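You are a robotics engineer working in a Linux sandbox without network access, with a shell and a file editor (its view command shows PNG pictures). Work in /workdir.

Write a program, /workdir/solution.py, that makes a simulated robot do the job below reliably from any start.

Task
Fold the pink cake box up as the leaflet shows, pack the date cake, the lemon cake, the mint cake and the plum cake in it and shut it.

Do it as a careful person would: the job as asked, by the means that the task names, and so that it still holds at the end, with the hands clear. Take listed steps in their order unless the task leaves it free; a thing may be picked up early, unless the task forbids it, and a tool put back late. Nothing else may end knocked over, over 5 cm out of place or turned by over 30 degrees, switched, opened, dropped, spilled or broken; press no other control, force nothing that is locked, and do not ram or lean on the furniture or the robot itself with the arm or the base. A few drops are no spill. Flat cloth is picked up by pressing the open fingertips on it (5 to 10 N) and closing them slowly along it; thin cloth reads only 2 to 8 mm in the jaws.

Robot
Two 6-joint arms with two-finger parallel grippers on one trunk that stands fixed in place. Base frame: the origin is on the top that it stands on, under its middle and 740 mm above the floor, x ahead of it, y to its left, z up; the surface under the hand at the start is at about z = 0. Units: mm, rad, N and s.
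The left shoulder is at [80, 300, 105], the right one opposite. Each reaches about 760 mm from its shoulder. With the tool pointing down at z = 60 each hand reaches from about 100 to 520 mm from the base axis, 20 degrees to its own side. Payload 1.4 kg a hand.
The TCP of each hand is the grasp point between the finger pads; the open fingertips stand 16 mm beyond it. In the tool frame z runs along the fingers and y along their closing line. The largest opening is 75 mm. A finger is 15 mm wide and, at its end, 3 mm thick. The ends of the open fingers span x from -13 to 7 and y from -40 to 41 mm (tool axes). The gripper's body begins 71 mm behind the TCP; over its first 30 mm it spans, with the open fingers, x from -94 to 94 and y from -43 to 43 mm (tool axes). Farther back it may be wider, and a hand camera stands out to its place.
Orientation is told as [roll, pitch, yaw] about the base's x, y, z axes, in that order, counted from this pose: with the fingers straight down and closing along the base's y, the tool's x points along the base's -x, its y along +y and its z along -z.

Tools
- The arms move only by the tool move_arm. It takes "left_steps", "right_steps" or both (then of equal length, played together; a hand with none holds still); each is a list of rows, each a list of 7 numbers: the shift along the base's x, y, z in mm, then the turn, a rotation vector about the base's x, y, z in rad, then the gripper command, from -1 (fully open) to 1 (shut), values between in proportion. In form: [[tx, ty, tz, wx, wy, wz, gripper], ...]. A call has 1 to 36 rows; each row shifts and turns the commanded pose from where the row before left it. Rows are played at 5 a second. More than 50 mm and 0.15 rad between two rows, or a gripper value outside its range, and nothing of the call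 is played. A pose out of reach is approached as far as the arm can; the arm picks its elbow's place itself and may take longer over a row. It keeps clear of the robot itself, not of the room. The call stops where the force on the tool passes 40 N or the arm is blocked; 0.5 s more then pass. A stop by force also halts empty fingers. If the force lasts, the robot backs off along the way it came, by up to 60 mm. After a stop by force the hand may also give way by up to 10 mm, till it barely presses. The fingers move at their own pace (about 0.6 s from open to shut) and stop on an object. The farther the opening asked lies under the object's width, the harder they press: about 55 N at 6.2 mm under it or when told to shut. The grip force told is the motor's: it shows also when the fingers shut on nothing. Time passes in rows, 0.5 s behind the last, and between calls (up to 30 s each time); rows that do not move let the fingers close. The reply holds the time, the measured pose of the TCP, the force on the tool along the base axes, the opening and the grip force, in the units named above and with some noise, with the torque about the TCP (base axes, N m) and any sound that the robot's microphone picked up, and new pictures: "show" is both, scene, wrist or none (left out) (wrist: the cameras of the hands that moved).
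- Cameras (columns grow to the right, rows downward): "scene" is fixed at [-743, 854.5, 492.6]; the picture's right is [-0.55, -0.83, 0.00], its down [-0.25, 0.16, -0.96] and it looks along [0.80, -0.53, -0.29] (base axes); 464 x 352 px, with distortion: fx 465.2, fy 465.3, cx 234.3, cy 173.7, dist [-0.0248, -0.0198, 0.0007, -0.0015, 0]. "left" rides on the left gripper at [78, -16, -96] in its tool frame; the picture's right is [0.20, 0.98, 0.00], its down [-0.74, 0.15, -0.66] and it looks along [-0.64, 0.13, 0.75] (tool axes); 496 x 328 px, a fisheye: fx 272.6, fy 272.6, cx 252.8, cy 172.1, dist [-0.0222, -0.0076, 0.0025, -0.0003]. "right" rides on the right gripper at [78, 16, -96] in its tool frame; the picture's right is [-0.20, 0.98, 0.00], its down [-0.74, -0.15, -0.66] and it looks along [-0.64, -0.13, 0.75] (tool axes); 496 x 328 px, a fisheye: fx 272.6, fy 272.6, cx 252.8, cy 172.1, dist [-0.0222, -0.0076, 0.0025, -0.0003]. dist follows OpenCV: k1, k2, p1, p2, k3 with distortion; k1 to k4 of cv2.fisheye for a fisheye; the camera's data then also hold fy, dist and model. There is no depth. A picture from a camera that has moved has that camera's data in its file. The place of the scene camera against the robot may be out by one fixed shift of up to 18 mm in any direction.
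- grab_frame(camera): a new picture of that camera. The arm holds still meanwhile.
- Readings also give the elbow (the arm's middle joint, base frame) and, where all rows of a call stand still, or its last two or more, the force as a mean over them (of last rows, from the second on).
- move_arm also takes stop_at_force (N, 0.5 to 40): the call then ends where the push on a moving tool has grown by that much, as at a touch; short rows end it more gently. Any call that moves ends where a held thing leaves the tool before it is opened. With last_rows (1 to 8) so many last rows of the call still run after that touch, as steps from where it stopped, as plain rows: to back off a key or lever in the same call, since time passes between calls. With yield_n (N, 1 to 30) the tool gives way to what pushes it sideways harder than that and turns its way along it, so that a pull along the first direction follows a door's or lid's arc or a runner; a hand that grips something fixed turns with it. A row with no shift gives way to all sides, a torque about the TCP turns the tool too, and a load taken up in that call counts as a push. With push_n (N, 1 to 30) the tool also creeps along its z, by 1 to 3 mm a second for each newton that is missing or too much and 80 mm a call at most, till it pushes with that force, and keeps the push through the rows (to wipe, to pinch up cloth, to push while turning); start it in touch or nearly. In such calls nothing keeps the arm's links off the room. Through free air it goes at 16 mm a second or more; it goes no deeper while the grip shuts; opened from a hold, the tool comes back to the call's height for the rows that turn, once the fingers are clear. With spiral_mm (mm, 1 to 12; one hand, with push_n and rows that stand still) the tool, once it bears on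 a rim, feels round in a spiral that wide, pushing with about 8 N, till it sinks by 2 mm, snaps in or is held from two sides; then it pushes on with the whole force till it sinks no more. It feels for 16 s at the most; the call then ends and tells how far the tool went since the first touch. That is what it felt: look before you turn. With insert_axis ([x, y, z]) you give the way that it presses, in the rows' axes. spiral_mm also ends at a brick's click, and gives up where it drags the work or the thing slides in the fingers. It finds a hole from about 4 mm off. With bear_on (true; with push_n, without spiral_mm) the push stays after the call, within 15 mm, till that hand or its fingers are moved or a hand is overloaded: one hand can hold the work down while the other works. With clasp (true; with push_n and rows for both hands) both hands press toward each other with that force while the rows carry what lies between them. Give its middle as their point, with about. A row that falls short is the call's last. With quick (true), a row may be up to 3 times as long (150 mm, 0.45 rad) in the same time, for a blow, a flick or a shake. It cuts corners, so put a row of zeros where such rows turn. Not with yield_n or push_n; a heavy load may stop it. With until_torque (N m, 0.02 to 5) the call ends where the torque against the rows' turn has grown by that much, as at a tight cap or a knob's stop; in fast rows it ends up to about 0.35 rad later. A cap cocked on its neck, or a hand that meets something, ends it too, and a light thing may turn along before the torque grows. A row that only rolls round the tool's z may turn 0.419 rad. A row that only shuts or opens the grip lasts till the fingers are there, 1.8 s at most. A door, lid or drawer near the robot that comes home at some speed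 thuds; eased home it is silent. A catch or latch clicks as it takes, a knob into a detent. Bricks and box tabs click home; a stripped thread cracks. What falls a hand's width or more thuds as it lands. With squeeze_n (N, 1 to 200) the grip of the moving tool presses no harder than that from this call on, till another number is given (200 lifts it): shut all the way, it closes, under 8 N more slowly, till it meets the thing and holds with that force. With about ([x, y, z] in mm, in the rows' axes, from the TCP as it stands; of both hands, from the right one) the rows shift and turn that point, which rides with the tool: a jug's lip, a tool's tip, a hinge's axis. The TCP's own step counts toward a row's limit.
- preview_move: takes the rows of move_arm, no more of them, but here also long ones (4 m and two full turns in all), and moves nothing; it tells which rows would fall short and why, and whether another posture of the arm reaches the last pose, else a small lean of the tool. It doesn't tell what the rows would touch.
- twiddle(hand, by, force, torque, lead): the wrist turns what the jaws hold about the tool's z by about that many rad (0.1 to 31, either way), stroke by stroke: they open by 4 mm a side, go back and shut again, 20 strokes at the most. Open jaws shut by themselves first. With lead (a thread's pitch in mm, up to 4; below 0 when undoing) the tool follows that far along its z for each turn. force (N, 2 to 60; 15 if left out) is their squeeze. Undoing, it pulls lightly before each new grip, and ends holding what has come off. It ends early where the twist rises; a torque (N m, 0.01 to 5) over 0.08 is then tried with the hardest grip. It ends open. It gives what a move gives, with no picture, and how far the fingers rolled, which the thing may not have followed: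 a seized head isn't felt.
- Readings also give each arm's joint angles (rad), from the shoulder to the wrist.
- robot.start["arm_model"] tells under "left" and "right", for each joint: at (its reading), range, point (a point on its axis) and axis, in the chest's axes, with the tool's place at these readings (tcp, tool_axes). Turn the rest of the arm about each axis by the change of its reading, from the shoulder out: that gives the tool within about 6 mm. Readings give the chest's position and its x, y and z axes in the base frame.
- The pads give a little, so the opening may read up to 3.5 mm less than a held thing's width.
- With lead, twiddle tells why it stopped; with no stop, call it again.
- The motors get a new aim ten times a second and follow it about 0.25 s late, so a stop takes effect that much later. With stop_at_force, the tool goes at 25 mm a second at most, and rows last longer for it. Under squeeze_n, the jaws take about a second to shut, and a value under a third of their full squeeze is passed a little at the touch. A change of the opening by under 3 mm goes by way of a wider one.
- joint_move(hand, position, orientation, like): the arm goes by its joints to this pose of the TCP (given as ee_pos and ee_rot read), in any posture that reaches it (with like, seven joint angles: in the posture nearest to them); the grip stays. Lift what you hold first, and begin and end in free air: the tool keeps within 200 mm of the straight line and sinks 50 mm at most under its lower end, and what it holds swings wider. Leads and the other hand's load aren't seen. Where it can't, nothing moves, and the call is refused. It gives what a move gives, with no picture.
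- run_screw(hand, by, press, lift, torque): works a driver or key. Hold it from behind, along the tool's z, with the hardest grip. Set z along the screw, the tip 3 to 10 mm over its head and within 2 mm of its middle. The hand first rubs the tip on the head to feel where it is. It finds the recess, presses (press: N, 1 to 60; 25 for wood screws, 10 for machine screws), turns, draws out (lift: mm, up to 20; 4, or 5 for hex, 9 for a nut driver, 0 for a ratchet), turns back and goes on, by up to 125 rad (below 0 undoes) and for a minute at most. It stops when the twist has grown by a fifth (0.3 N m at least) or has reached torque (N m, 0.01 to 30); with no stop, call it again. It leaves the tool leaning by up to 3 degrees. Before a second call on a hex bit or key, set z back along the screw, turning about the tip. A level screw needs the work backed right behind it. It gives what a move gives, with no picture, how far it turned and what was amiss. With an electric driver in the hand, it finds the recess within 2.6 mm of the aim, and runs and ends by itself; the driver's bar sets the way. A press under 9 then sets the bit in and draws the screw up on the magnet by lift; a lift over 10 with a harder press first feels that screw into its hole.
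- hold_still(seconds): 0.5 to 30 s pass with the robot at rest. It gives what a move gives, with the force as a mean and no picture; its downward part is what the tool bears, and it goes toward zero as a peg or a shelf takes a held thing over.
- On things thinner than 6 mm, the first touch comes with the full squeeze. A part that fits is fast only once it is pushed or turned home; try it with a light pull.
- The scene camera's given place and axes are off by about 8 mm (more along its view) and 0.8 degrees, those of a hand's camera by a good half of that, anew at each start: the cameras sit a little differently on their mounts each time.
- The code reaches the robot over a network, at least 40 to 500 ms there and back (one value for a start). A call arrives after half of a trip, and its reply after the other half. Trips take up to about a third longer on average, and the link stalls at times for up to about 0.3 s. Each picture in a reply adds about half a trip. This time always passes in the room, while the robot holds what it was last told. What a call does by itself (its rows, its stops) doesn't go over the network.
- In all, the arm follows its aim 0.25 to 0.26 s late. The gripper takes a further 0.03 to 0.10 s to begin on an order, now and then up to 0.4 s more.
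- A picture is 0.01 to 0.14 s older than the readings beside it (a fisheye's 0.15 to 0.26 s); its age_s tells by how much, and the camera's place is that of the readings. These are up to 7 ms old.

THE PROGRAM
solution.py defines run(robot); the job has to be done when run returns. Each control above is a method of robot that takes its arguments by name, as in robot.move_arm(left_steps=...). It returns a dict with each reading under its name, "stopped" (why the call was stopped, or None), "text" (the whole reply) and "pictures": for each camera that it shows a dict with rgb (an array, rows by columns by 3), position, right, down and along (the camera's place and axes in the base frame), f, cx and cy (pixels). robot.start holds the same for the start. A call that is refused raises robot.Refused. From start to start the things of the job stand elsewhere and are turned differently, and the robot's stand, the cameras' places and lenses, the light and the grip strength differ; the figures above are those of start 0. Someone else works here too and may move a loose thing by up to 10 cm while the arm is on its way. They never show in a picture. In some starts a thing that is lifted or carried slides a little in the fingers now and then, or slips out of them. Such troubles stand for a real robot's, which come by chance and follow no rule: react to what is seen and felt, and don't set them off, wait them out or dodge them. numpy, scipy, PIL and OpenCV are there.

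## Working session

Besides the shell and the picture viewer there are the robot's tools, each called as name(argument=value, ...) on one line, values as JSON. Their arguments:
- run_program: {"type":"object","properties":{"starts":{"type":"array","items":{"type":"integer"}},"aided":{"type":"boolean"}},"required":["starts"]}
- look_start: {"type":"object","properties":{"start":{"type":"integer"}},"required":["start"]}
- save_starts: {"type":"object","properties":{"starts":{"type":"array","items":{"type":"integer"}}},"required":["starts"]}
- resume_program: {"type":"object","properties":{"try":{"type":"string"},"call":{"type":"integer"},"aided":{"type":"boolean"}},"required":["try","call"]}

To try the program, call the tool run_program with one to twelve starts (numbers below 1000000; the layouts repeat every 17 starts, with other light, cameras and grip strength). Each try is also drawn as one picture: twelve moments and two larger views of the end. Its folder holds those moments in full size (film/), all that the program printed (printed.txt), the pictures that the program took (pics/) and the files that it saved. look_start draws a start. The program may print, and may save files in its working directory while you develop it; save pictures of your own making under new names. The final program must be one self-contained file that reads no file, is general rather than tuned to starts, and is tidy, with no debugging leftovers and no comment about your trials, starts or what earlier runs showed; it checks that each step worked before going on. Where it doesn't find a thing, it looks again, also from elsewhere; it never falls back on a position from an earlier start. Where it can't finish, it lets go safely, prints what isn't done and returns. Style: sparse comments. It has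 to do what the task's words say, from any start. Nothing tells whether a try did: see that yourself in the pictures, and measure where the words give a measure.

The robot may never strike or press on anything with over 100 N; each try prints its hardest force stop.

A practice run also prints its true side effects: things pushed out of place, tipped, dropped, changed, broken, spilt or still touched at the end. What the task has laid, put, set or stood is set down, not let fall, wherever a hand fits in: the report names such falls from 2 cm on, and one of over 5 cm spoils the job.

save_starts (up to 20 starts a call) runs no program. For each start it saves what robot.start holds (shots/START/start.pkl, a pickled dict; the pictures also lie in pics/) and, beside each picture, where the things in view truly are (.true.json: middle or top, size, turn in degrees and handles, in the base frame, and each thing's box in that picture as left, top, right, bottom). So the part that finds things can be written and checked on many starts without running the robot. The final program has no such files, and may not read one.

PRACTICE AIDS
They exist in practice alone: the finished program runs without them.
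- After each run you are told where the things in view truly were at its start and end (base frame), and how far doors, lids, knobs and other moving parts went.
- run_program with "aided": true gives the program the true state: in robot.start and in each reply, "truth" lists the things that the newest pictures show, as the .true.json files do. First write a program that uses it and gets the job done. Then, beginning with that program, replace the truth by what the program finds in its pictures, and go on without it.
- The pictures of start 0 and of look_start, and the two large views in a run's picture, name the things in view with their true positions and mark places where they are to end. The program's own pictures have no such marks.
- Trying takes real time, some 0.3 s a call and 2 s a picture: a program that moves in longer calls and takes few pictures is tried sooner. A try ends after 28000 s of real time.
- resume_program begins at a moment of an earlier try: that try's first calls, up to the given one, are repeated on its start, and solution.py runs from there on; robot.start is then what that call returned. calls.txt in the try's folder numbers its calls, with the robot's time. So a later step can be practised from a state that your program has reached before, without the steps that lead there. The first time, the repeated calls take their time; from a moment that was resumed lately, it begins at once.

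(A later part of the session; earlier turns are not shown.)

```bash
cd /workdir && cat src/hands.py src/plan.py
```

```text
class Hands:
    """Both arms at the table: getting about, holding the box down and sliding it to where a task can be done."""

    def __init__(self, robot):
        self.robot, self.rng = robot, np.random.default_rng(0)
        self.belief = Belief({side: inverse(side, read_pose(robot.start, side), RECKONED)[0] for side in SIGN})
        self.arms = {side: Arm(robot, side, self.belief) for side in SIGN}
        for side, arm in self.arms.items():
            arm.other = self.arms[OTHER[side]]
        self.room = self.holding = None
        self.setbacks = 0

    @property
    def B(self):
        return self.belief.box(self.belief.x)[0]

    @property
    def angles(self):
        return self.belief.box(self.belief.x)[1]

    def sight(self, arm, q, view=None):
        balls = np.vstack([np.c_[spheres(arm.other.side, arm.other.q, arm.other.opening), RADII], STAND_BALLS])
        balls[:, :3] = apply(inv(forward(arm.side, q + self.belief.offsets(arm.side))[0] @ arm.seat), balls[:, :3])
        return Sight(view or arm.view, arm.side, q, arm.seat, arm.opening, balls)

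    def snap(self, arm):
        time.sleep(0.5)
        arm.view = View(self.robot.grab_frame(camera=arm.side)['pictures'][arm.side])
        return self.sight(arm, arm.bent(arm.view.T @ inv(arm.mount)))

    def outlooks(self, arm, target, heights=(65, 190)):
        """Free postures in which the hand's camera sees the target past the fingers, the nearest first."""
        spots = self.rng.uniform((-280, -280, heights[0]), (280, 280, heights[1]), (150, 40, 3)) + target * (1, 1, 0)
        T = np.concatenate([pointing(arm.side, p, *self.rng.uniform((-20, -30, -105), (45, 30, 105))) for p in spots])
        q, reach = inverse(arm.side, T)
        C = T @ arm.seat
        u, v = arm.view.pixels(dot(np.swapaxes(C[:, :3, :3], 1, 2), (target - C[:, :3, 3])[:, None])).T
        q = q[(reach > 0.1) & (np.abs(u / arm.view.w - 0.5) < 0.3) & (np.abs(v / arm.view.h - 0.25) < 0.13)]
        q = q[self.clearance(arm.side, q, arm.opening) > 25]
        return q[np.argsort(norm((q - arm.q) * JOINT_SWEEP))]

    def look_at(self, arm, target):
        """Brings a camera over a point, with no panel in between."""
        q = self.outlooks(arm, target)[:150]
        if not len(q):
            raise Trouble(f'the {arm.side} hand finds no place to look from')
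        rays = (forward(arm.side, q)[0] @ arm.seat)[:, :3, 3] - target
        line = apply(inv(self.B), target + np.linspace(0.1, 1, 25)[:, None, None] * rays)
        hidden = from_panels(line, self.angles, raised_panels(self.angles)).min(0) < 12
        cost = 500 * hidden + 2 * norm(rays[:, :2]) + norm(rays) + norm((q - arm.q) * JOINT_SWEEP) / 3
        self.travel(arm, q[cost.argmin()], WIDE)

    def see(self, arm, *names):
        """Looks until the box's place and the named creases are known; returns whether the hand had to move for it."""
        for attempt in range(6):
            sight = self.snap(arm)
            if self.belief.update(sight) < FOUND:
                self.belief.stir(min(6 * 2.5 ** attempt, 40), creases=3 * attempt)
                if attempt:
                    places = seeds(self.B[:3, 3], 140, 20, heading(self.B) / DEG + np.arange(-36, 37, 12))
                    self.belief.suspect(locate('box', [sight], self.belief, places, (15, 15, 0, 0.1))[0])
            elif self.belief.haze(sight, names) < 1 + attempt / 3:
                self.belief.suspects.clear()
                return attempt > 0
            name = max(names, key=self.belief.doubt, default='base')
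            postures = self.outlooks(arm, apply(self.B @ panel_frames(self.angles)[name], vec(*np.mean(PANELS[name][3], 0), 0)))[:30]
            if len(postures):
                cost = [self.belief.promise(self.sight(arm, q - self.belief.offsets(arm.side)), names) for q in postures]
                self.travel(arm, postures[np.argmin(cost + norm((postures - arm.q) * JOINT_SWEEP) / 1500)], arm.at['opening'])
        raise Trouble('the box is not seen plainly')

    def gaps(self, side, q, opening, avoid=None):
        P, other = spheres(side, q, opening), self.arms[OTHER[side]]
        P[..., :FINGERS, 2] -= 10 * self.arms[side].laden
        avoid = spheres(other.side, other.q, other.opening)[None] if avoid is None else avoid
        box = (from_panels(apply(inv(self.B), P), self.angles, raised_panels(self.angles)) - RADII).min(-1)
        tucked = norm((P[..., :-10, :] - FOOT[side])[..., :2]).min(-1) - 20
        return np.stack([*self.room.gaps(P), np.minimum(box + 5, 99), tucked, *(between_arms(P, a) for a in avoid)], -1)

    def clearance(self, side, q, opening, avoid=None):
        return self.gaps(side, q, opening, avoid).min(-1)

    def travel(self, arm, goal, opening):
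        def gaps(q):
            return np.concatenate([self.gaps(arm.side, q, max(opening, arm.opening)), *(norm((q - bar) * JOINT_SWEEP)[..., None] / 6 for bar in barred)], -1)

        barred = []
        for attempt in range(5):
            route, lack = find_route(gaps, arm.q, goal, self.rng)
            try:
                if lack < 6 + 3 * attempt:
                    return arm.swing(route[1:], opening)
            except Barred:
                arm.regain()
                if norm((goal - arm.q) * JOINT_SWEEP) < 30:
                    return
                barred.append(arm.q)
                with suppress(Barred):
                    arm.swing([route[from_segment(arm.q, route[:-1], route[1:]).argmin()]], opening)
        raise Trouble(f'the {arm.side} arm finds no free route')

    def approach(self, arm, way):
        w = way.points[0]
        q = inverse(arm.side, tool_pose(w))[0]
        if norm((q - arm.q) * JOINT_SWEEP) > 20:
            self.travel(arm, q, 0 if w['shut'] else w['opening'])

    def park(self, arm, avoid=None):
        spots = [FOOT[arm.side] + (r * np.cos(az), r * np.sin(az), z) for az in np.arange(-2.2, 2.3, 0.2) for r in (170, 240, 330) for z in (-15, 30)]
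        q, reach = inverse(arm.side, np.concatenate([pointing(arm.side, np.array(spots), 10, 0, roll) for roll in (0, 80, -80)]))
        q = q[reach > 0.05]
        worth = 20 * np.minimum(self.clearance(arm.side, q, arm.opening, avoid), 45) - norm((q - arm.q) * JOINT_SWEEP)
        self.travel(arm, q[worth.argmax()], arm.at['opening'])

    def clear_for(self, side, way):
        """Takes the other arm out of the way."""
        arm = self.arms[OTHER[side]]
        q = np.vstack([inverse(side, way.keys().poses())[0], self.arms[side].q])
        avoid = spheres(side, np.vstack([q, (q[0] + q[-1]) / 2]), WIDE)
        if min(between_arms(spheres(arm.side, arm.q, arm.opening), a) for a in avoid) < 40:
            self.park(arm, avoid)

    def retreat(self, arm, opening, height=63):
        """Takes the load off a hand and draws it up, slanting away from whatever is near."""
        tip, start = arm.tip(arm.at['finger']), Way(points=[arm.at])
        slants = [slant + more * Z for more in (0, 45) for slant in (0 * Z, *(20 * ring(8)), *(45 * ring(8)))]
        ways = [start[:].to(force=0.7 * arm.at['force'] * Z).to().to(opening=opening, shut=False).to(tip + slant + max(height - tip[2], 10) * Z, speed=30)[1:] for slant in slants]
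        q, reach = inverse(arm.side, np.array([way.poses()[-1] for way in ways]))
        worth = np.minimum(np.minimum(self.clearance(arm.side, q, opening), 200 * reach), 25) - norm(np.array(slants)) / 5
        for k in np.argsort(-worth)[:4]:
            try:
                return arm.follow(ways[k])
            except Trouble:
                ways = [way[-1:] for way in ways]

    def insist(self, arm, way, **options):
        """Follows a way to its end, although card that yields in the jaws counts as lost and stops both arms."""
        press = Way(points=[arm.other.at])
        for _ in range(8):
            try:
                return arm.follow(way, **options)
            except Slip:
                way = arm.rest
                if self.holding:
                    arm.other.follow(press)

    def let_go(self):
        if self.holding:
            arm, self.holding = self.holding, None
            self.retreat(arm, 0)

    def hold(self, arm, T, press):
        tip = apply(T, TIP)
        way = Way(T[:3, :3]).to(tip + 60 * Z).to(tip + 8 * Z).to(tip, -2 * Z).to(force=press * Z).to(force=self.B[:3, :3] @ press)
        self.clear_for(arm.side, way)
        self.approach(arm, way)
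        self.holding = arm
        try:
            arm.follow(way)
        except Barred:
            if arm.force[2] > 0.8 * press[2]:
                raise

    def arrive(self, arm, way):
        """Goes to where a way in the box's frame begins and looks; returns whether the box still lies where it did."""
        B = self.B
        self.approach(arm, way.placed(B))
        self.belief.stir(3)
        strayed = self.see(arm)
        if apart(B, self.B, 150) < 22:
            if strayed:
                self.approach(arm, way.placed(self.B))
            return True

    def arrange(self, task):
        """A plan for the task; the box is first slid to another place if it cannot be done where it lies."""
        self.let_go()
        for way in task.ways:
            way.cost += self.rng.uniform(0, 2 * min(self.setbacks, 4))
        for attempt in range(5):
            plan = plan_at(self.room, self.B, task)
            if plan.score >= 9 - 3 * attempt:
                return plan
            better = plan_elsewhere(self.room, self.B, task, self.rng, self.angles)
            if better.score > plan.score + 3:
                move = plan_slide(self.room, self.B, better.B, self.angles)
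                arm = self.arms[move.side]
                self.clear_for(arm.side, move.way)
                way = move.way.placed(inv(self.B))
                if self.arrive(arm, way):
                    arm.follow(way.placed(self.B))
                    self.belief.stir(9, move.B, 2)
                    self.see(arm)
            elif plan.way:
                return plan
        raise Stuck('no place was found where both hands reach the box')

    def begin(self, task):
        """Brings both hands into place for a task; returns the working arm and the style of its way."""
        for _ in range(4):
            plan = self.arrange(task)
            arm = self.arms[plan.side]
            if plan.hold is None:
                self.clear_for(plan.side, plan.way.placed(self.B))
            else:
                self.hold(arm.other, plan.hold, task.press)
            if self.arrive(arm, plan.way):
                return arm, plan.way.style
        raise Trouble('the box does not stay in place')


class Task:
    """A piece of work on the box: ways for the working hand to choose from, and spots where the other may hold it down."""

    def __init__(self, ways, states, spots=None, press=(0, 0, -12), spot_costs=0.0):
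        self.ways, self.states, self.spots, self.press, self.spot_costs = ways, states, spots, vec(*press), spot_costs
        self.helpers, self.sides, self.keep_free = [], SIGN, []
        self.points = np.unique(np.vstack([rim_points(angles) for angles in states]), axis=0)

    def room_at(self, room, B):
        p = apply(B, self.points[self.points[:, 2] > 20])
        return np.min([room.for_box(B, self.points), *(norm(p - ball[:3]).min(-1, initial=np.inf) - ball[3] for ball in self.keep_free)], 0)


def ease(room, side, T, openings, forces, at_cakes=False):
    """How well (mm) an arm gets through rows of poses while it exerts the forces; its spheres, as they stand and as commanded."""
    q, reach = inverse(side, T)
    margin, P = 200 * reach.min(-1), np.zeros(T.shape[:-2] + (2, len(RADII), 3))
    ok = margin > 0
    if ok.any():
        q, T = q[ok], T[ok]
        tips = T[..., :3, 3] + T[..., :3, :3] @ TIP
        J = jacobian(side, q, tips)[..., :3]
        bend = dot(J, np.broadcast_to(forces, ok.shape + tips.shape[1:])[ok][..., None, :]) / STIFFNESS
        real, commanded = spheres(side, q, openings), spheres(side, q + (1 + UNREAD_GIVE) * bend - room.belief.offsets(side), openings)
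        P[ok] = np.stack([real, commanded], -3)
        spare = np.minimum(q + bend - Q_LO, Q_HI - q - bend).min(-1)
        margin[ok] = np.min([200 * reach[ok], 200 * spare + 15, 300 * (0.44 - np.hypot(bend[..., 1:4].sum(-1), bend[..., 4])),
                             3 * (98 - norm((J * bend[..., None]).sum(-2))), *room.gaps(real, True)[:-1 if at_cakes else None],
                             (from_body(commanded[..., :-10, :]) - RADII[:-10]).min(-1) - 3,
                             np.where(tips[..., 2] < 10, 25 - room.beyond(tips, room.table), np.inf)], (0, -1))
    return margin, P


def way_ease(room, side, B, way, at_cakes=False):
    keys = way.keys()
    forces = np.array([w['force'] for w in keys.points])
    return ease(room, side, B[..., None, :, :] @ keys.poses(), keys.openings(), forces @ np.swapaxes(B[..., :3, :3], -1, -2), at_cakes)


def pointing(side, p, tilt, sway=0, roll=0):
    """Tool poses with the fingertip at points p, tilted away from the arm's foot and swayed sideways (degrees)."""
    out = p - FOOT[side]
    R = rot(-tilt * DEG * Y) @ rot(sway * DEG * X) @ rot(roll * DEG * Z) @ DOWN
    T = flat(p[..., 0], p[..., 1], np.arctan2(out[..., 1], out[..., 0])) @ pose(-R @ TIP, R)
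    T[..., 2, 3] += p[..., 2]
    return T


HOLDS = [(tilt, sway, roll) for tilt in (14, 27, 38, 0, -12) for sway in (0, 20, -20) for roll in (0, 80, -80)]
ENOUGH = 25.0


def best_hold(room, side, B, task, other):
    """The best pose in which an arm holds the box down beside the other arm's spheres."""
    T = np.concatenate([pointing(side, apply(B, task.spots), *hold) for hold in HOLDS])
    above = pose(60 * Z) @ T
    margin, P = ease(room, side, np.stack([T, above], 1), 0, vec(B[:3, :3] @ task.press, 0 * Z))
    ok = margin > 0
    if not ok.any():
        return margin.max(), None
    T, P, lifted, margin = T[ok], P[ok, 0], P[ok, 1, 0], margin[ok]
    margin = np.min([margin, between_arms(P[:, None], other).min((-1, -2)), between_arms(lifted, other[0, 0])], 0)
    local = apply(inv(B), P[:, 0])
    for angles in task.states:
        margin = np.minimum(margin, (from_panels(local, angles, raised_panels(angles)) - RADII).min(-1) + 8)
    awkward = np.concatenate([np.full(len(task.spots), ((tilt - 10) / 10) ** 2 + abs(sway) / 7 + abs(roll) / 50) + task.spot_costs
                              for tilt, sway, roll in HOLDS])[ok]
    best = np.argmax(np.minimum(margin, ENOUGH) - awkward)
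    return margin[best], T[best]


def best_help(room, side, B, task, other):
    """The best way in which an arm lends a hand beside the other arm's spheres."""
    margin, P = ease(room, side, B @ np.array([way.poses() for way in task.helpers]), 45, 0 * Z)
    ok = margin > 0
    margin[ok] = np.minimum(margin[ok], between_arms(P[ok, :, None, 0], other[:, 0]).min((-1, -2)) + 5)
    best = np.argmax(np.minimum(margin, ENOUGH) - np.array([way.cost for way in task.helpers]) + 100 * (margin > 0))
    return margin[best], task.helpers[best]


def options(room, B, task):
    """For each place of the box, the scores of all (side, way) pairs."""
    clear = task.room_at(room, B) + 8
    scores = np.full((len(B), 2, len(task.ways)), -np.inf)
    for i, side in enumerate(SIGN):
        limit = clear
        if task.spots is not None:
            far = norm((apply(B, task.spots) - FOOT[OTHER[side]])[..., :2])
            limit = np.minimum(clear, np.minimum(610 - far, far - 140).max(-1))
        ok = (limit > 0) & (side in task.sides)
        for k, way in enumerate(task.ways):
            scores[ok, i, k] = np.minimum(np.minimum(way_ease(room, side, B[ok], way)[0], limit[ok]), ENOUGH) - way.cost
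    return scores


class Plan:
    def __init__(self, score=-np.inf, B=None, side=None, way=None, hold=None):
        self.score, self.B, self.side, self.way, self.hold = score, B, side, way, hold


def plan_at(room, B, task, scores=None, floor=-10.0, tries=8):
    scores = options(room, B[None], task)[0] if scores is None else scores
    best = Plan()
    for index in np.argsort(-scores, None)[:tries]:
        score, side, way = scores.flat[index], list(SIGN)[index // len(task.ways)], task.ways[index % len(task.ways)]
        if score <= max(best.score, floor, -way.cost):
            continue
        hold = None
        if task.spots is not None:
            margin, hold = (best_help if task.helpers else best_hold)(room, OTHER[side], B, task, way_ease(room, side, B[None], way)[1][0])
            score = min(score, margin - way.cost) if margin > 0 else -np.inf
        if score > best.score:
            best = Plan(score, B, side, way, hold)
    return best


def places_near(B, rng, turning, n=6000):
    """Other places for the box, the nearest first, and the effort to get there."""
    shift = rng.normal(size=(n, 3)) * (1, 1, 0.006 * turning) * rng.uniform(15, 130, (n, 1))
    effort = norm(shift[:, :2]) + 200 * np.abs(shift[:, 2])
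    shift, pivot = shift[np.argsort(effort)], pose(-80 * X)
    return B @ pivot @ flat(*shift.T) @ inv(pivot), np.sort(effort)


def plan_elsewhere(room, B, task, rng, angles):
    places, effort = places_near(B, rng, max(angles['side+'], angles['side-']) > 55)
    ok = task.room_at(room, places) > 0
    places, toll = places[ok], effort[ok] / 25
    best, worth = Plan(), -np.inf
    for i in range(0, len(places), 120):
        if worth > ENOUGH - 3 - toll[i] - i / 40:
            break
        scores = options(room, places[i:i + 120], task)
        hopes = scores.max((1, 2)) - toll[i:i + 120]
        for k in np.argsort(-hopes)[:5]:
            if hopes[k] > worth and plan_slide(room, B, places[i + k], angles).way:
                plan = plan_at(room, places[i + k], task, scores[k], worth + toll[i + k], 3)
                if plan.score - toll[i + k] > worth:
                    best, worth = plan, plan.score - toll[i + k]
    return best


def slide_path(B0, B1, spot):
    a, b, turn = apply(B0, spot), apply(B1, spot), wrap(heading(B1) - heading(B0))
    s = np.linspace(0, 1, int(norm(b - a) / 25 + abs(turn) / 0.12) + 2)
    return flat(*(a + s[:, None] * (b - a)).T[:2], heading(B0) + s * turn) @ pose(-spot * (1, 1, 0))


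DRAG = 10.0


def drag_holds(B, side, angles):
    """Tool poses in the box's frame from which it can be slid: jaws on a raised side, or else fingertips on a flat panel."""
    grips = [pose(crease(name, along)[:3, 3] + (33 if angles['back'] > 15 else 27) * Z, crease(name)[:3, :3] @ lean(t, flip, pitch)) @ pose(-TIP)
             for name in ('side+', 'side-') if angles[name] > 55
             for along, (t, pitch), flip in product((0, -35, 35), ((4, 0), (4, -20), (4, 20), (4, -38)), (0, 1))]
    if grips:
        return np.array(grips), True
    spots = apply(B, [(x, y, CARD) for x in (40, 0, -40, -180, -216, -255) for y in (0, 35, -35)])
    return inv(B) @ np.concatenate([pointing(side, spots, tilt) for tilt in (14, 27, 0)]), False


def plan_slide(room, B0, B1, angles):
    """An arm and its way to slide the box from one place to another."""
    path, best, wide = slide_path(B0, B1, -40 * X), Plan(), 34 if angles['back'] > 15 else 50
    clear = room.for_box(path, rim_points(angles))
    if clear.min() < min(clear[0], 4) - 2:
        return best
    for side in SIGN:
        local, gripped = drag_holds(path[len(path) // 2], side, angles)
        T = np.concatenate([path @ local[:, None], pose(60 * Z) @ path[[0, -1]] @ local[:, None]], 1)
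        margin, P = ease(room, side, T, wide, -DRAG * Z * (not gripped))
        others = [name for name in raised_panels(angles) if not (gripped and ('side' in name or 'ear' in name and angles[name] < 20))]
        margin = np.minimum(margin, (from_panels(apply(inv(B0), P[:, 0, 0]), angles, others) - RADII).min(-1) + 4)
        scores = np.minimum(margin, ENOUGH) - 10 * (1 + local[:, 2, 2])
        k = scores.argmax()
        if margin[k] > 3 and scores[k] > best.score:
            tips = T[k, :-2, :3, 3] + T[k, :-2, :3, :3] @ TIP
            way = Way(T[k, 0, :3, :3], wide).to(tips[0] + 60 * Z).to(tips[0] + 15 * Z)
            if gripped:
                way.to(tips[0], speed=10).to(opening=12).to(opening=3, shut=True).to().to()
                for tip, R in zip(tips, T[k, :, :3, :3]):
                    way.to(tip + 2 * Z, R=R, speed=12)
                way.to(tips[-1]).to().to(opening=wide, shut=False).to()
            else:
                pull = 0.6 * DRAG * unit(tips[-1] - tips[0])
                way.to(tips[0], -DRAG * Z, speed=6)
                for tip, R in zip(tips[1:], T[k, 1:, :3, :3]):
                    way.to(tip, pull - DRAG * Z, R=R, speed=12)
                way.to(force=pull - DRAG * Z).to(force=-DRAG * Z).to()
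            best = Plan(scores[k], B1, side, way.to(tips[-1] + 60 * Z, speed=30))
    return best


def find_route(gaps, start, goal, rng):
    """Postures that lead from start to goal in straight joint moves, as clear of things as can be."""
    def judge(routes):
        s = np.linspace(0, 1, 11)[:, None]
        q = routes[:, :-1, None] + s * (routes[:, 1:, None] - routes[:, :-1, None])
        q = q.reshape(len(routes), -1, 6)
        away = [norm((q - end) * JOINT_SWEEP)[..., None] for end in (start, goal)]
        need = np.minimum(np.minimum(ends[0] + 0.12 * away[0], ends[1] + 0.12 * away[1]) - 3, ENOUGH)
        return np.maximum(need - gaps(q), 0).max((1, 2)), norm(np.diff(routes, axis=1) * JOINT_SWEEP).sum(-1)

    ends = gaps(np.array([start, goal]))
    best = np.linspace(start, goal, 5)
    lack = judge(best[None])[0][0]
    if lack <= 0:
        return best[[0, -1]], 0
    for spread in 0.25, 0.6, 0.9, 0.4, 0.25, 0.15, 0.08, 0.05:
        noise = rng.normal(size=(70, 5, 6)) * rng.uniform(0, 1, (70, 5, 1)) + rng.normal(size=(70, 1, 6))
        noise[0] = noise[:, 0] = noise[:, -1] = 0
        routes = best + noise * spread * rng.uniform(0.2, 1, (70, 1, 1)) * (0.5, 0.8, 0.8, 0.8, 0.4, 0.5)
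        routes[:, 1:-1] = np.clip(routes[:, 1:-1], ROUTE_LO, ROUTE_HI)
        lacks, lengths = judge(routes)
        k = np.argmin(60 * lacks + lengths)
        best, lack = routes[k], lacks[k]
    return best, lack


JOINT_SWEEP = vec(350, 350, 350, 220, 160, 70)
ROUTE_LO, ROUTE_HI = vec(-2.4, -0.9, 0.55, -0.6, 0.6, -2.0), vec(2.4, 1.6, 2.9, 1.5, 2.55, 2.0)
```

```bash
cd /workdir && cat src/arms.py src/cakes.py
```

```text
TIP = vec(1.3, 0, 16)
WIDE = 75.0


class Trouble(Exception):
    """A step did not go as planned."""


class Slip(Trouble):
    """The jaws have lost what they held."""


class Barred(Trouble):
    """The robot has held an arm back from itself."""


class Stuck(Trouble):
    """There is no place for the box where the hands can do a task."""


class Way:
    """Waypoints of a fingertip (finger 1 or -1 along the tool's y, 0 for the middle), each with the force it is to exert."""

    def __init__(self, R=None, opening=0.0, finger=0, points=()):
        self.points, self.cost, self.style = list(points), 0.0, None
        self.last = self.points[-1] if self.points else dict(R=R, opening=opening, finger=finger, shut=False, speed=30.0)

    def __getitem__(self, part):
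        return Way(points=self.points[part])

    def offered(self, style, cost=0.0):
        self.style, self.cost = style, cost
        return self

    def keys(self):
        """The few waypoints that stand for all of them."""
        spots = np.array([np.r_[apply(tool_pose(w), -80 * Z), w['p'], 3 * w['force']] for w in self.points])
        chosen, gaps = [0], norm(spots - spots[0])
        while gaps.max() > 28:
            chosen.append(gaps.argmax())
            gaps = np.minimum(gaps, norm(spots - spots[chosen[-1]]))
        return Way(points=[self.points[i] for i in sorted(chosen)])

    def to(self, p=None, force=(0, 0, 0), **changes):
        self.last = dict(self.last, force=vec(*force), **changes)
        if p is not None:
            self.last['p'] = vec(*p)
        self.points.append(self.last)
        return self

    def placed(self, T, extra=0.0):
        R = T[:3, :3]
        return Way(points=[dict(w, p=apply(T, w['p']), R=R @ w['R'], force=R @ w['force'] + extra) for w in self.points])

    def poses(self):
        return np.array([tool_pose(w) for w in self.points])

    def openings(self):
        return np.array([w['opening'] for w in self.points])


def joined(*ways):
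    return Way(points=[w for way in ways for w in way.points])


def tool_pose(w):
    return pose(w['p'] - w['R'] @ (TIP + Y * w['finger'] * w['opening'] / 2), w['R'])


def waypoint(T, opening, finger=0):
    return Way(T[:3, :3], opening, finger).to(apply(T, TIP + Y * finger * opening / 2)).last


def row_between(A, B):
    return np.r_[B[:3, 3] - A[:3, 3], rotvec(B[:3, :3] @ A[:3, :3].T)]


class Arm:
    """One soft arm: keeps track of its commanded pose and leads it so that the fingertip goes where it should."""

    def __init__(self, robot, side, belief):
        self.robot, self.side, self.belief, self.reply = robot, side, belief, robot.start
        self.other, self.asked, self.view = None, self.opening, View(robot.start['pictures'][side])
        self.laden, self.clicks = False, 0
        self.seat = self.mount = inv(self.read) @ self.view.T
        self.forget()

    def forget(self):
        self.command, self.lead = self.read, np.zeros(6)
        self.at = waypoint(self.T, self.opening)

    @property
    def read(self):
        return read_pose(self.reply, self.side)

    def reckon(self, T):
        return inverse(self.side, T, RECKONED)[0]

    def bent(self, read):
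        """The joint angles at a pose as read, with the bending that the motors do not sense."""
        q = self.reckon(read)
        return q + sag(self.side, q) - UNREAD_GIVE * (self.reckon(self.command) - q)

    @property
    def q(self):
        return self.bent(self.read) + self.belief.offsets(self.side)

    @property
    def T(self):
        return forward(self.side, self.q)[0]

    @property
    def opening(self):
        return self.reply[self.side + '_opening']

    @property
    def force(self):
        return -vec(*self.reply[self.side + '_ft_force'])

    @property
    def miss(self):
        return self.tip(self.at['finger']) - self.at['p']

    def tip(self, finger=0):
        return apply(self.T, TIP + Y * finger * self.opening / 2)

    def follow(self, way, **options):
        fine = []
        for index, w in enumerate(way.points):
            a = dict(waypoint(tool_pose(self.at), self.at['opening'], w['finger']), force=self.at['force'])
            turn = rotvec(w['R'] @ a['R'].T)
            n = int(max(norm(w['p'] - a['p']) / w['speed'], norm(turn) / 0.13, norm(w['force'] - a['force']) / 6,
                        abs(w['opening'] - a['opening']) / 20)) + 1
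            s, drop = 0, max(a['p'][2] - w['p'][2], 1e-3)
            while s < 0.999:
                gentle = max(3.5, 0.5 * (a['p'][2] - s * drop - 10))
                s = min(s + 1 / n, s + gentle / drop, 1)
                fine.append(dict(w, index=index, R=rot(s * turn) @ a['R'], **{k: a[k] + s * (w[k] - a[k]) for k in ('p', 'opening', 'force')}))
            self.at = w
        q = inverse(self.side, np.array([tool_pose(w) for w in fine]))[0]
        J = jacobian(self.side, q, np.array([w['p'] for w in fine]))[..., :3]
        load = dot(J, np.array([w['force'] for w in fine])[:, None]) / STIFFNESS
        try:
            self.play(q, load, [0 if w['shut'] else w['opening'] for w in fine], **options)
        finally:
            self.rest = way[fine[self.reached]['index']:]

    def settle(self):
        """Adds to the force until the fingertip stands where it should; returns what was added."""
        before = self.at['force']
        for _ in range(3):
            if norm(self.miss) < 2.5:
                break
            J = jacobian(self.side, self.q, self.at['p'])[:, :3]
            more = np.linalg.solve(J.T @ (J / STIFFNESS[:, None]), -self.miss)
            self.follow(Way(points=[dict(self.at, force=self.at['force'] + more * min(1, 4 / norm(more)))]))
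        return self.at['force'] - before

    def swing(self, postures, opening, **options):
        """Straight in joint space through the postures."""
        q = [inverse(self.side, tool_pose(self.at))[0], *postures]
        self.at = waypoint(forward(self.side, q[-1])[0], opening)
        self.play(np.array(q[1:]), np.zeros((len(postures), 6)), [opening] * len(postures), **options)
        self.regain()

    def play(self, postures, loads, openings, **options):
        rows, commands, ends = [], [self.command], []
        before, aim = self.q, self.reckon(self.command)
        for q, load, opening in zip(postures, loads, openings):
            self.lead = np.clip(self.lead + (q - before) * 3, -FRICTION_LAG, FRICTION_LAG)
            goal = q - self.belief.offsets(self.side) - sag(self.side, q) + (1 + UNREAD_GIVE) * load + self.lead
            goal = np.clip(goal, Q_LO + 0.01, Q_HI - 0.01)
            goal[1:4] += max(0.42 - goal[2], 0) * vec(-0.5, 1, -0.5)
            if self.laden or abs(opening - self.asked) > 3.3 or opening in (0, WIDE):
                self.asked = 0 if self.laden else opening
            n = 1
            while True:
                chain = [commands[-1], *forward(self.side, np.linspace(aim, goal, n + 1)[1:], RECKONED)[0]]
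                steps = np.array([row_between(A, B) for A, B in zip(chain, chain[1:])])
                excess = max(norm(steps[:, :3]).max() / 46, norm(steps[:, 3:]).max() / 0.147)
                if excess <= 1:
                    break
                n = max(n + 1, int(n * excess))
            rows += [[*map(float, step), float(np.clip(1 - 2 * self.asked / WIDE, -1, 1))] for step in steps]
            commands += chain[1:]
            before, aim, self.reached = q, goal, len(ends)
            ends.append(len(rows))
        for i in range(0, len(rows), 36):
            start = self.read
            self.reply = self.robot.move_arm(**{self.side + '_steps': rows[i:i + 36]}, **options)
            refusal = re.search(r'row (\d+): (the arm would meet[^;]*); short by ([\d.]+) mm', self.reply['text'])
            self.other.reply, self.clicks = self.reply, self.clicks + self.reply['text'].count('click')
            if self.reply['stopped']:
                row = re.search(r'row (\d+)', self.reply['stopped'])
                self.reached = np.searchsorted(ends, i + int(row[1] if row else 1))
                self.forget()
                self.other.forget()
                raise (Slip if 'left the tool' in self.reply['stopped'] else Trouble)(f'the {self.side} arm was {self.reply["stopped"]}')
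            if refusal:
                k, force = i + int(refusal[1]), self.at['force']
                self.forget()
                self.command = blend(commands[k], commands[k - 1], min(float(refusal[3]) / (norm(vec(*rows[k - 1][:3])) + 0.1), 1))
                self.at = dict(self.at, force=force)
                raise Barred(f'on the {self.side}, {refusal[2]}')
            self.track(commands[i], commands[min(i + 36, len(rows))], start)

    def track(self, first, last, start):
        """The robot may have dropped a loaded command before the call; the motors' torque tells."""
        wrench = np.r_[self.force, -1000 * vec(*self.reply[self.side + '_moment'])]
        q = self.reckon(self.read)
        felt = forward(self.side, q + jacobian(self.side, q) @ wrench / STIFFNESS, RECKONED)[0][:3, 3]
        dropped = pose(last[:3, 3] - first[:3, 3] + start[:3, 3], last[:3, :3] @ first[:3, :3].T @ start[:3, :3])
        self.command = dropped if norm(felt - last[:3, 3]) > 25 + norm(felt - dropped[:3, 3]) else last

    def regain(self):
        """In free air the readings tell where the command lies."""
        self.command = forward(self.side, self.reckon(self.read) + self.lead, RECKONED)[0]


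SLOTS = np.array([pose((sx * (32 + dx) - 3, sy * (32 + dy), CARD)) for sx, sy, dx, dy in product((1, -1), (1, -1), (0, 6), (0, 6))])
# tilt of the hand; place of the fingertips ahead of the cake's middle and above its bottom
GRIPS = np.array([(0, 0, 7), (12, 2, 8), (22, 3, 9), (30, 4, 9.5), (36, 5, 10), (41, 3, 11), (46, 1, 12), (50, 0, 13), (50, -7, 13), (52, -11, 14)])
GRASPS = np.array([[flat(0, 0, k * np.pi / 2) @ pose((x, 0, z), rot(-tilt * DEG * Y) @ DOWN) @ pose(-TIP) for k in range(4)] for tilt, x, z in GRIPS])
GRIP_COSTS = GRIPS[:, 0] / 10 - np.minimum(GRIPS[:, 1], 0) / 2
SKEWS = vec(0, 8, -8, 15, -15)
LEEWAY = 38.0


def lifted(side, T):
    """Tool poses above grasps; far out they lie nearer to the arm's foot."""
    out, T = (T[..., :3, 3] - FOOT[side]) * (1, 1, 0), T.copy()
    T[..., :3, 3] += 66 * Z - out * np.interp(norm(out), (570, 630), (0, 0.038))[..., None]
    return T


def nearer_side(p):
    return min(SIGN, key=lambda side: norm(p - FOOT[side]))


def turned_like(C, model):
    """The one of a cake's four like poses that is turned most like the model."""
    return C @ flat(0, 0, np.round((heading(model) - heading(C)) / (np.pi / 2)) * np.pi / 2)


def under_flaps(C):
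    """How far a packed cake reaches to where the lid's wings and flap come down."""
    x, y, _ = apply(C, 22 * CORNERS).T
    return max(x.max() - 64, np.abs(y).max() - 65)


def best_grasps(room, side, places, others):
    """For each place of a cake and each tilt: how easy the best grasp is, and the tool's pose in it."""
    B, angles = room.belief.box(room.belief.x)
    T = places[:, None, None] @ GRASPS
    margin, P = ease(room, side, np.stack([T, lifted(side, T)], -3), 56, 0 * Z, True)
    ok = margin > 0
    P = P[ok][..., 0, :, :]
    gaps = np.min([from_panels(apply(inv(B), P), angles, raised_panels(angles)), from_cakes(P, others), room.from_board(P)], 0) - RADII
    gaps[..., :FINGERS] += 14
    margin[ok] = np.minimum(np.minimum(margin[ok], gaps.min((-1, -2))), ENOUGH)
    return margin.max(-1), np.take_along_axis(T, margin.argmax(-1)[..., None, None, None], 2)[:, :, 0]


def free_spots(room, side, others):
    """Places on the table where an arm can set a cake down for a new grasp."""
    B, angles = room.belief.box(room.belief.x)
    spots = np.array([flat(*FOOT[side][:2], az) @ pose(r * X) for r in range(280, 601, 25) for az in np.arange(-1.6, 1.6, 25 / r)])
    p = spots[:, :3, 3]
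    gaps = [from_panels(apply(inv(B), p), angles, PANELS) - 10, from_cakes(p, others), room.from_board(p), from_body(p),
            from_leaflet(p, room.leaflet), 25 - room.beyond(p, room.table)]
    return spots[np.min(gaps, 0) > 50]


def plan_carry(room, side, C, places, others, worth):
    """Score, arm, place and the two tool poses with which a cake is best carried to one of the places."""
    if not len(places):
        return -np.inf,
    (here, picks), (there, drops) = (best_grasps(room, side, spots, others) for spots in (C[None], places))
    margin = np.minimum(here, there)
    scores = np.where(margin > 2, np.minimum(margin, 18) - GRIP_COSTS + worth[:, None], -np.inf)
    k, tilt = np.unravel_index(scores.argmax(), scores.shape)
    return scores[k, tilt], side, places[k], picks[0, tilt], drops[k, tilt]


def plan_packing(room, C, others):
    """How a cake gets into the box, or else to a place from where it can; None if it cannot be picked up."""
    slots = room.belief.box(room.belief.x)[0] @ SLOTS
    gap = from_cakes(slots[:, :3, 3], others) - CAKE[0]
    slots, worth = slots[gap > 2], (2 * np.minimum(gap, 9) - np.abs(SLOTS[:, :2, 3] + (3, 0)).sum(-1) + 66)[gap > 2]
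    plans = [plan_carry(room, side, C, slots, others, worth) for side in SIGN]
    if max(plan[0] for plan in plans) < 4 and len(slots):
        ends = {side: best_grasps(room, side, slots, others)[0].max(0) for side in SIGN}
        for side in SIGN:
            spots = free_spots(room, side, [C, *others])
            onward = np.max([np.minimum(best_grasps(room, taker, spots, others)[0], ends[taker]).max(-1) for taker in SIGN], 0)
            worth = np.minimum(onward, 20) - 30 - norm(spots[:, :3, 3] - C[:3, 3]) / 100
            skewed = C @ flat(0, 0, SKEWS * DEG)
            margins = best_grasps(room, side, skewed, others)[0]
            k = np.argmax(np.where(margins > 2, np.minimum(margins, 18) - GRIP_COSTS, -99).max(-1) - np.abs(SKEWS) / 3)
            plans.append(plan_carry(room, side, skewed[k], spots[onward > 6], others, worth[onward > 6]))
    score, *plan = max(plans, key=lambda plan: plan[0])
    return plan if score > -np.inf else None


def pack_task(room, angles):
    """The box has to lie where an arm reaches all its corners, and not in the way to the cakes."""
    side = nearer_side(room.board[:3, 3])
    ways = []
    for tilt, grasps in zip(GRIPS[:3, 0], GRASPS):
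        for grasp in grasps:
            way = Way(grasp[:3, :3], 60)
            for slot, lift in product(SLOTS[::4], (0, 66 * Z)):
                way.to(apply(slot @ grasp, TIP) + lift)
            ways.append(way.offered(tilt))
    task = Task(clear_ways(ways, angles, set(PANELS) - set(carried('lid'))), [angles])
    task.sides = side,
    for C in room.cakes.values():
        q, reach = inverse(side, np.array([pointing(side, apply(C, 10 * Z), tilt) for tilt in range(10, 75, 4)]))
        task.keep_free += list(np.c_[spheres(side, q[np.argmax(reach > 0.08)], WIDE), RADII + 15][FINGERS:])
    return task


def shove_way(C, R, depth, slant, length):
    """The straight flank of the shut fingers squares a cake and sweeps it along; returns the way and the cake's track."""
    flank, ahead = R[:, 0], unit(R[:, 2] * (1, 1, 0))
    along = np.cos(slant * DEG) * flank - np.sin(slant * DEG) * ahead
    face = max(ring(4) @ C[:3, :3].T, key=lambda normal: normal @ along)
    rolled = -22 * np.sign(face @ ahead) * (1 - face @ flank + abs(face @ ahead))
    tip = apply(C, 13 * Z) + (depth + max(rolled, 0)) * ahead
    first, last = tip - (10 + 22 * np.abs(flank @ C[:3, :2]).sum()) * flank - 9 * along, tip - 31 * flank + length * along
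    way = Way(R).to(first + 38 * Z - 8 * ahead).to(first, speed=8).to(last, speed=5).to(last - 8 * flank).to(last - 8 * flank + 38 * Z, speed=20)
    return way.offered(None, 99 * (face @ along < 0.85 or length < 2.3 * abs(rolled))), C[:3, 3] + np.linspace(0.25, 1, 4)[:, None] * (length * along + rolled * ahead)


def remoteness(side, p, turn):
    """A cake's distance from an arm; one that is turned against the arm counts as farther."""
    out = p - FOOT[side]
    return max(norm(out[:2]) + 8 * wrap(4 * (turn - np.arctan2(out[1], out[0]))) ** 2, 675)


def easiest(room, side, offers, cakes, touched):
    """The best way among (worth, way) offers that the arm can follow at the board, or None; its first `touched` spheres may bear on the board."""
    (B, angles), best = room.belief.box(room.belief.x), Plan(-40)
    for worth, way in sorted(offers, key=lambda offer: -offer[0]):
        if worth + 10 > best.score:
            (margin,), P = way_ease(room, side, np.eye(4)[None], way, True)
            P = P[0, :, 0]
            board = room.from_board(P) + np.where(np.arange(len(RADII)) < touched, 50, 3)
            gaps = np.min([from_panels(apply(inv(B), P), angles, raised_panels(angles)), from_cakes(P, cakes) + 3, board], 0) - RADII
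            margin = min(margin, gaps.min(), 10)
            if margin > 0 and worth + margin > best.score:
                best = Plan(worth + margin, B, side, way)
    return best.way


def plan_shove(room, side, C, others):
    """A way to bring a cake nearer that lies too far off to be grasped."""
    out, offers = C[:3, 3] - FOOT[side], []
    for roll, hook, tilt, depth, slant, length in product((90, -90), (-8, 0, 8, 16), (50, 58, 63, 67), (26, 16), (28, 18, 4), (25, 38, 55, 75)):
        turn = np.arctan2(out[1], out[0]) - np.sign(roll) * hook * DEG
        way, track = shove_way(C, rot(turn * Z) @ rot(-tilt * DEG * Y) @ rot(roll * DEG * Z) @ DOWN, depth, slant, length)
        gain, inset = remoteness(side, C[:3, 3], heading(C)) - remoteness(side, track[-1], turn), BOARD[0] - np.abs(apply(inv(room.board), track)[:, :2]).max(-1)
        safety = min(inset[-1] - 12 if C[2, 3] > 5 else -inset.max() - 26, 2 * (np.min(from_cakes(track, others)) - 18), 20)
        if gain > 8 and safety > 0:
            offers.append((1.5 * gain + 1.5 * safety - length / 10 - tilt / 3 + depth - way.cost - 40, way.offered((roll, hook, tilt, depth, slant, length))))
    return easiest(room, side, offers, others, 0)


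def plan_draw(room, side):
    """A way to hook a corner of the board and draw it nearer, so little that it still lies in its place."""
    corners, offers = apply(room.board, BOARD * CORNERS), []
    for k, step, tilt, roll, overlap in product(range(4), (1, -1), range(44, 68, 3), (90, -90), (19, 13)):
        corner, edge, out = corners[k], unit(corners[(k + step) % 4] - corners[k]), unit((corners[k] - FOOT[side]) * (1, 1, 0))
        aside = unit(corner - corners[k - 2])
        pull = unit(aside * (edge @ aside) - edge)
        length = min(2 * (LEEWAY - norm((room.board - room.home)[:2, 3])), 2.4 * LEEWAY - norm(corner - apply(room.home, BOARD * CORNERS[k])))
        if pull @ out < -0.85 and edge @ out < 0.87 and length > 16:
            tip = corner + overlap * edge + 16 * out + 7 * aside + 5 * Z
            end, force = tip + (length + 5) * (pull - 0.1 * aside), 3 * pull - 1.2 * aside - 3.2 * Z
            way = Way(pointing(side, tip, tilt, 0, roll)[:3, :3]).to(tip + 45 * Z - 12 * out).to(tip + 15 * Z).to(tip, -1.5 * Z, speed=3)
            way.to(force=(force - 1.5 * Z) / 2).to(tip + 10 * pull, force).to(end, force).to(force=force / 2).to().to(end + 8 * out + 50 * Z, speed=15)
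            offers.append((length / 2 - tilt + overlap, way.offered((tilt, roll, overlap, round(length)))))
    return easiest(room, side, offers, room.cakes.values(), FINGERS)
```

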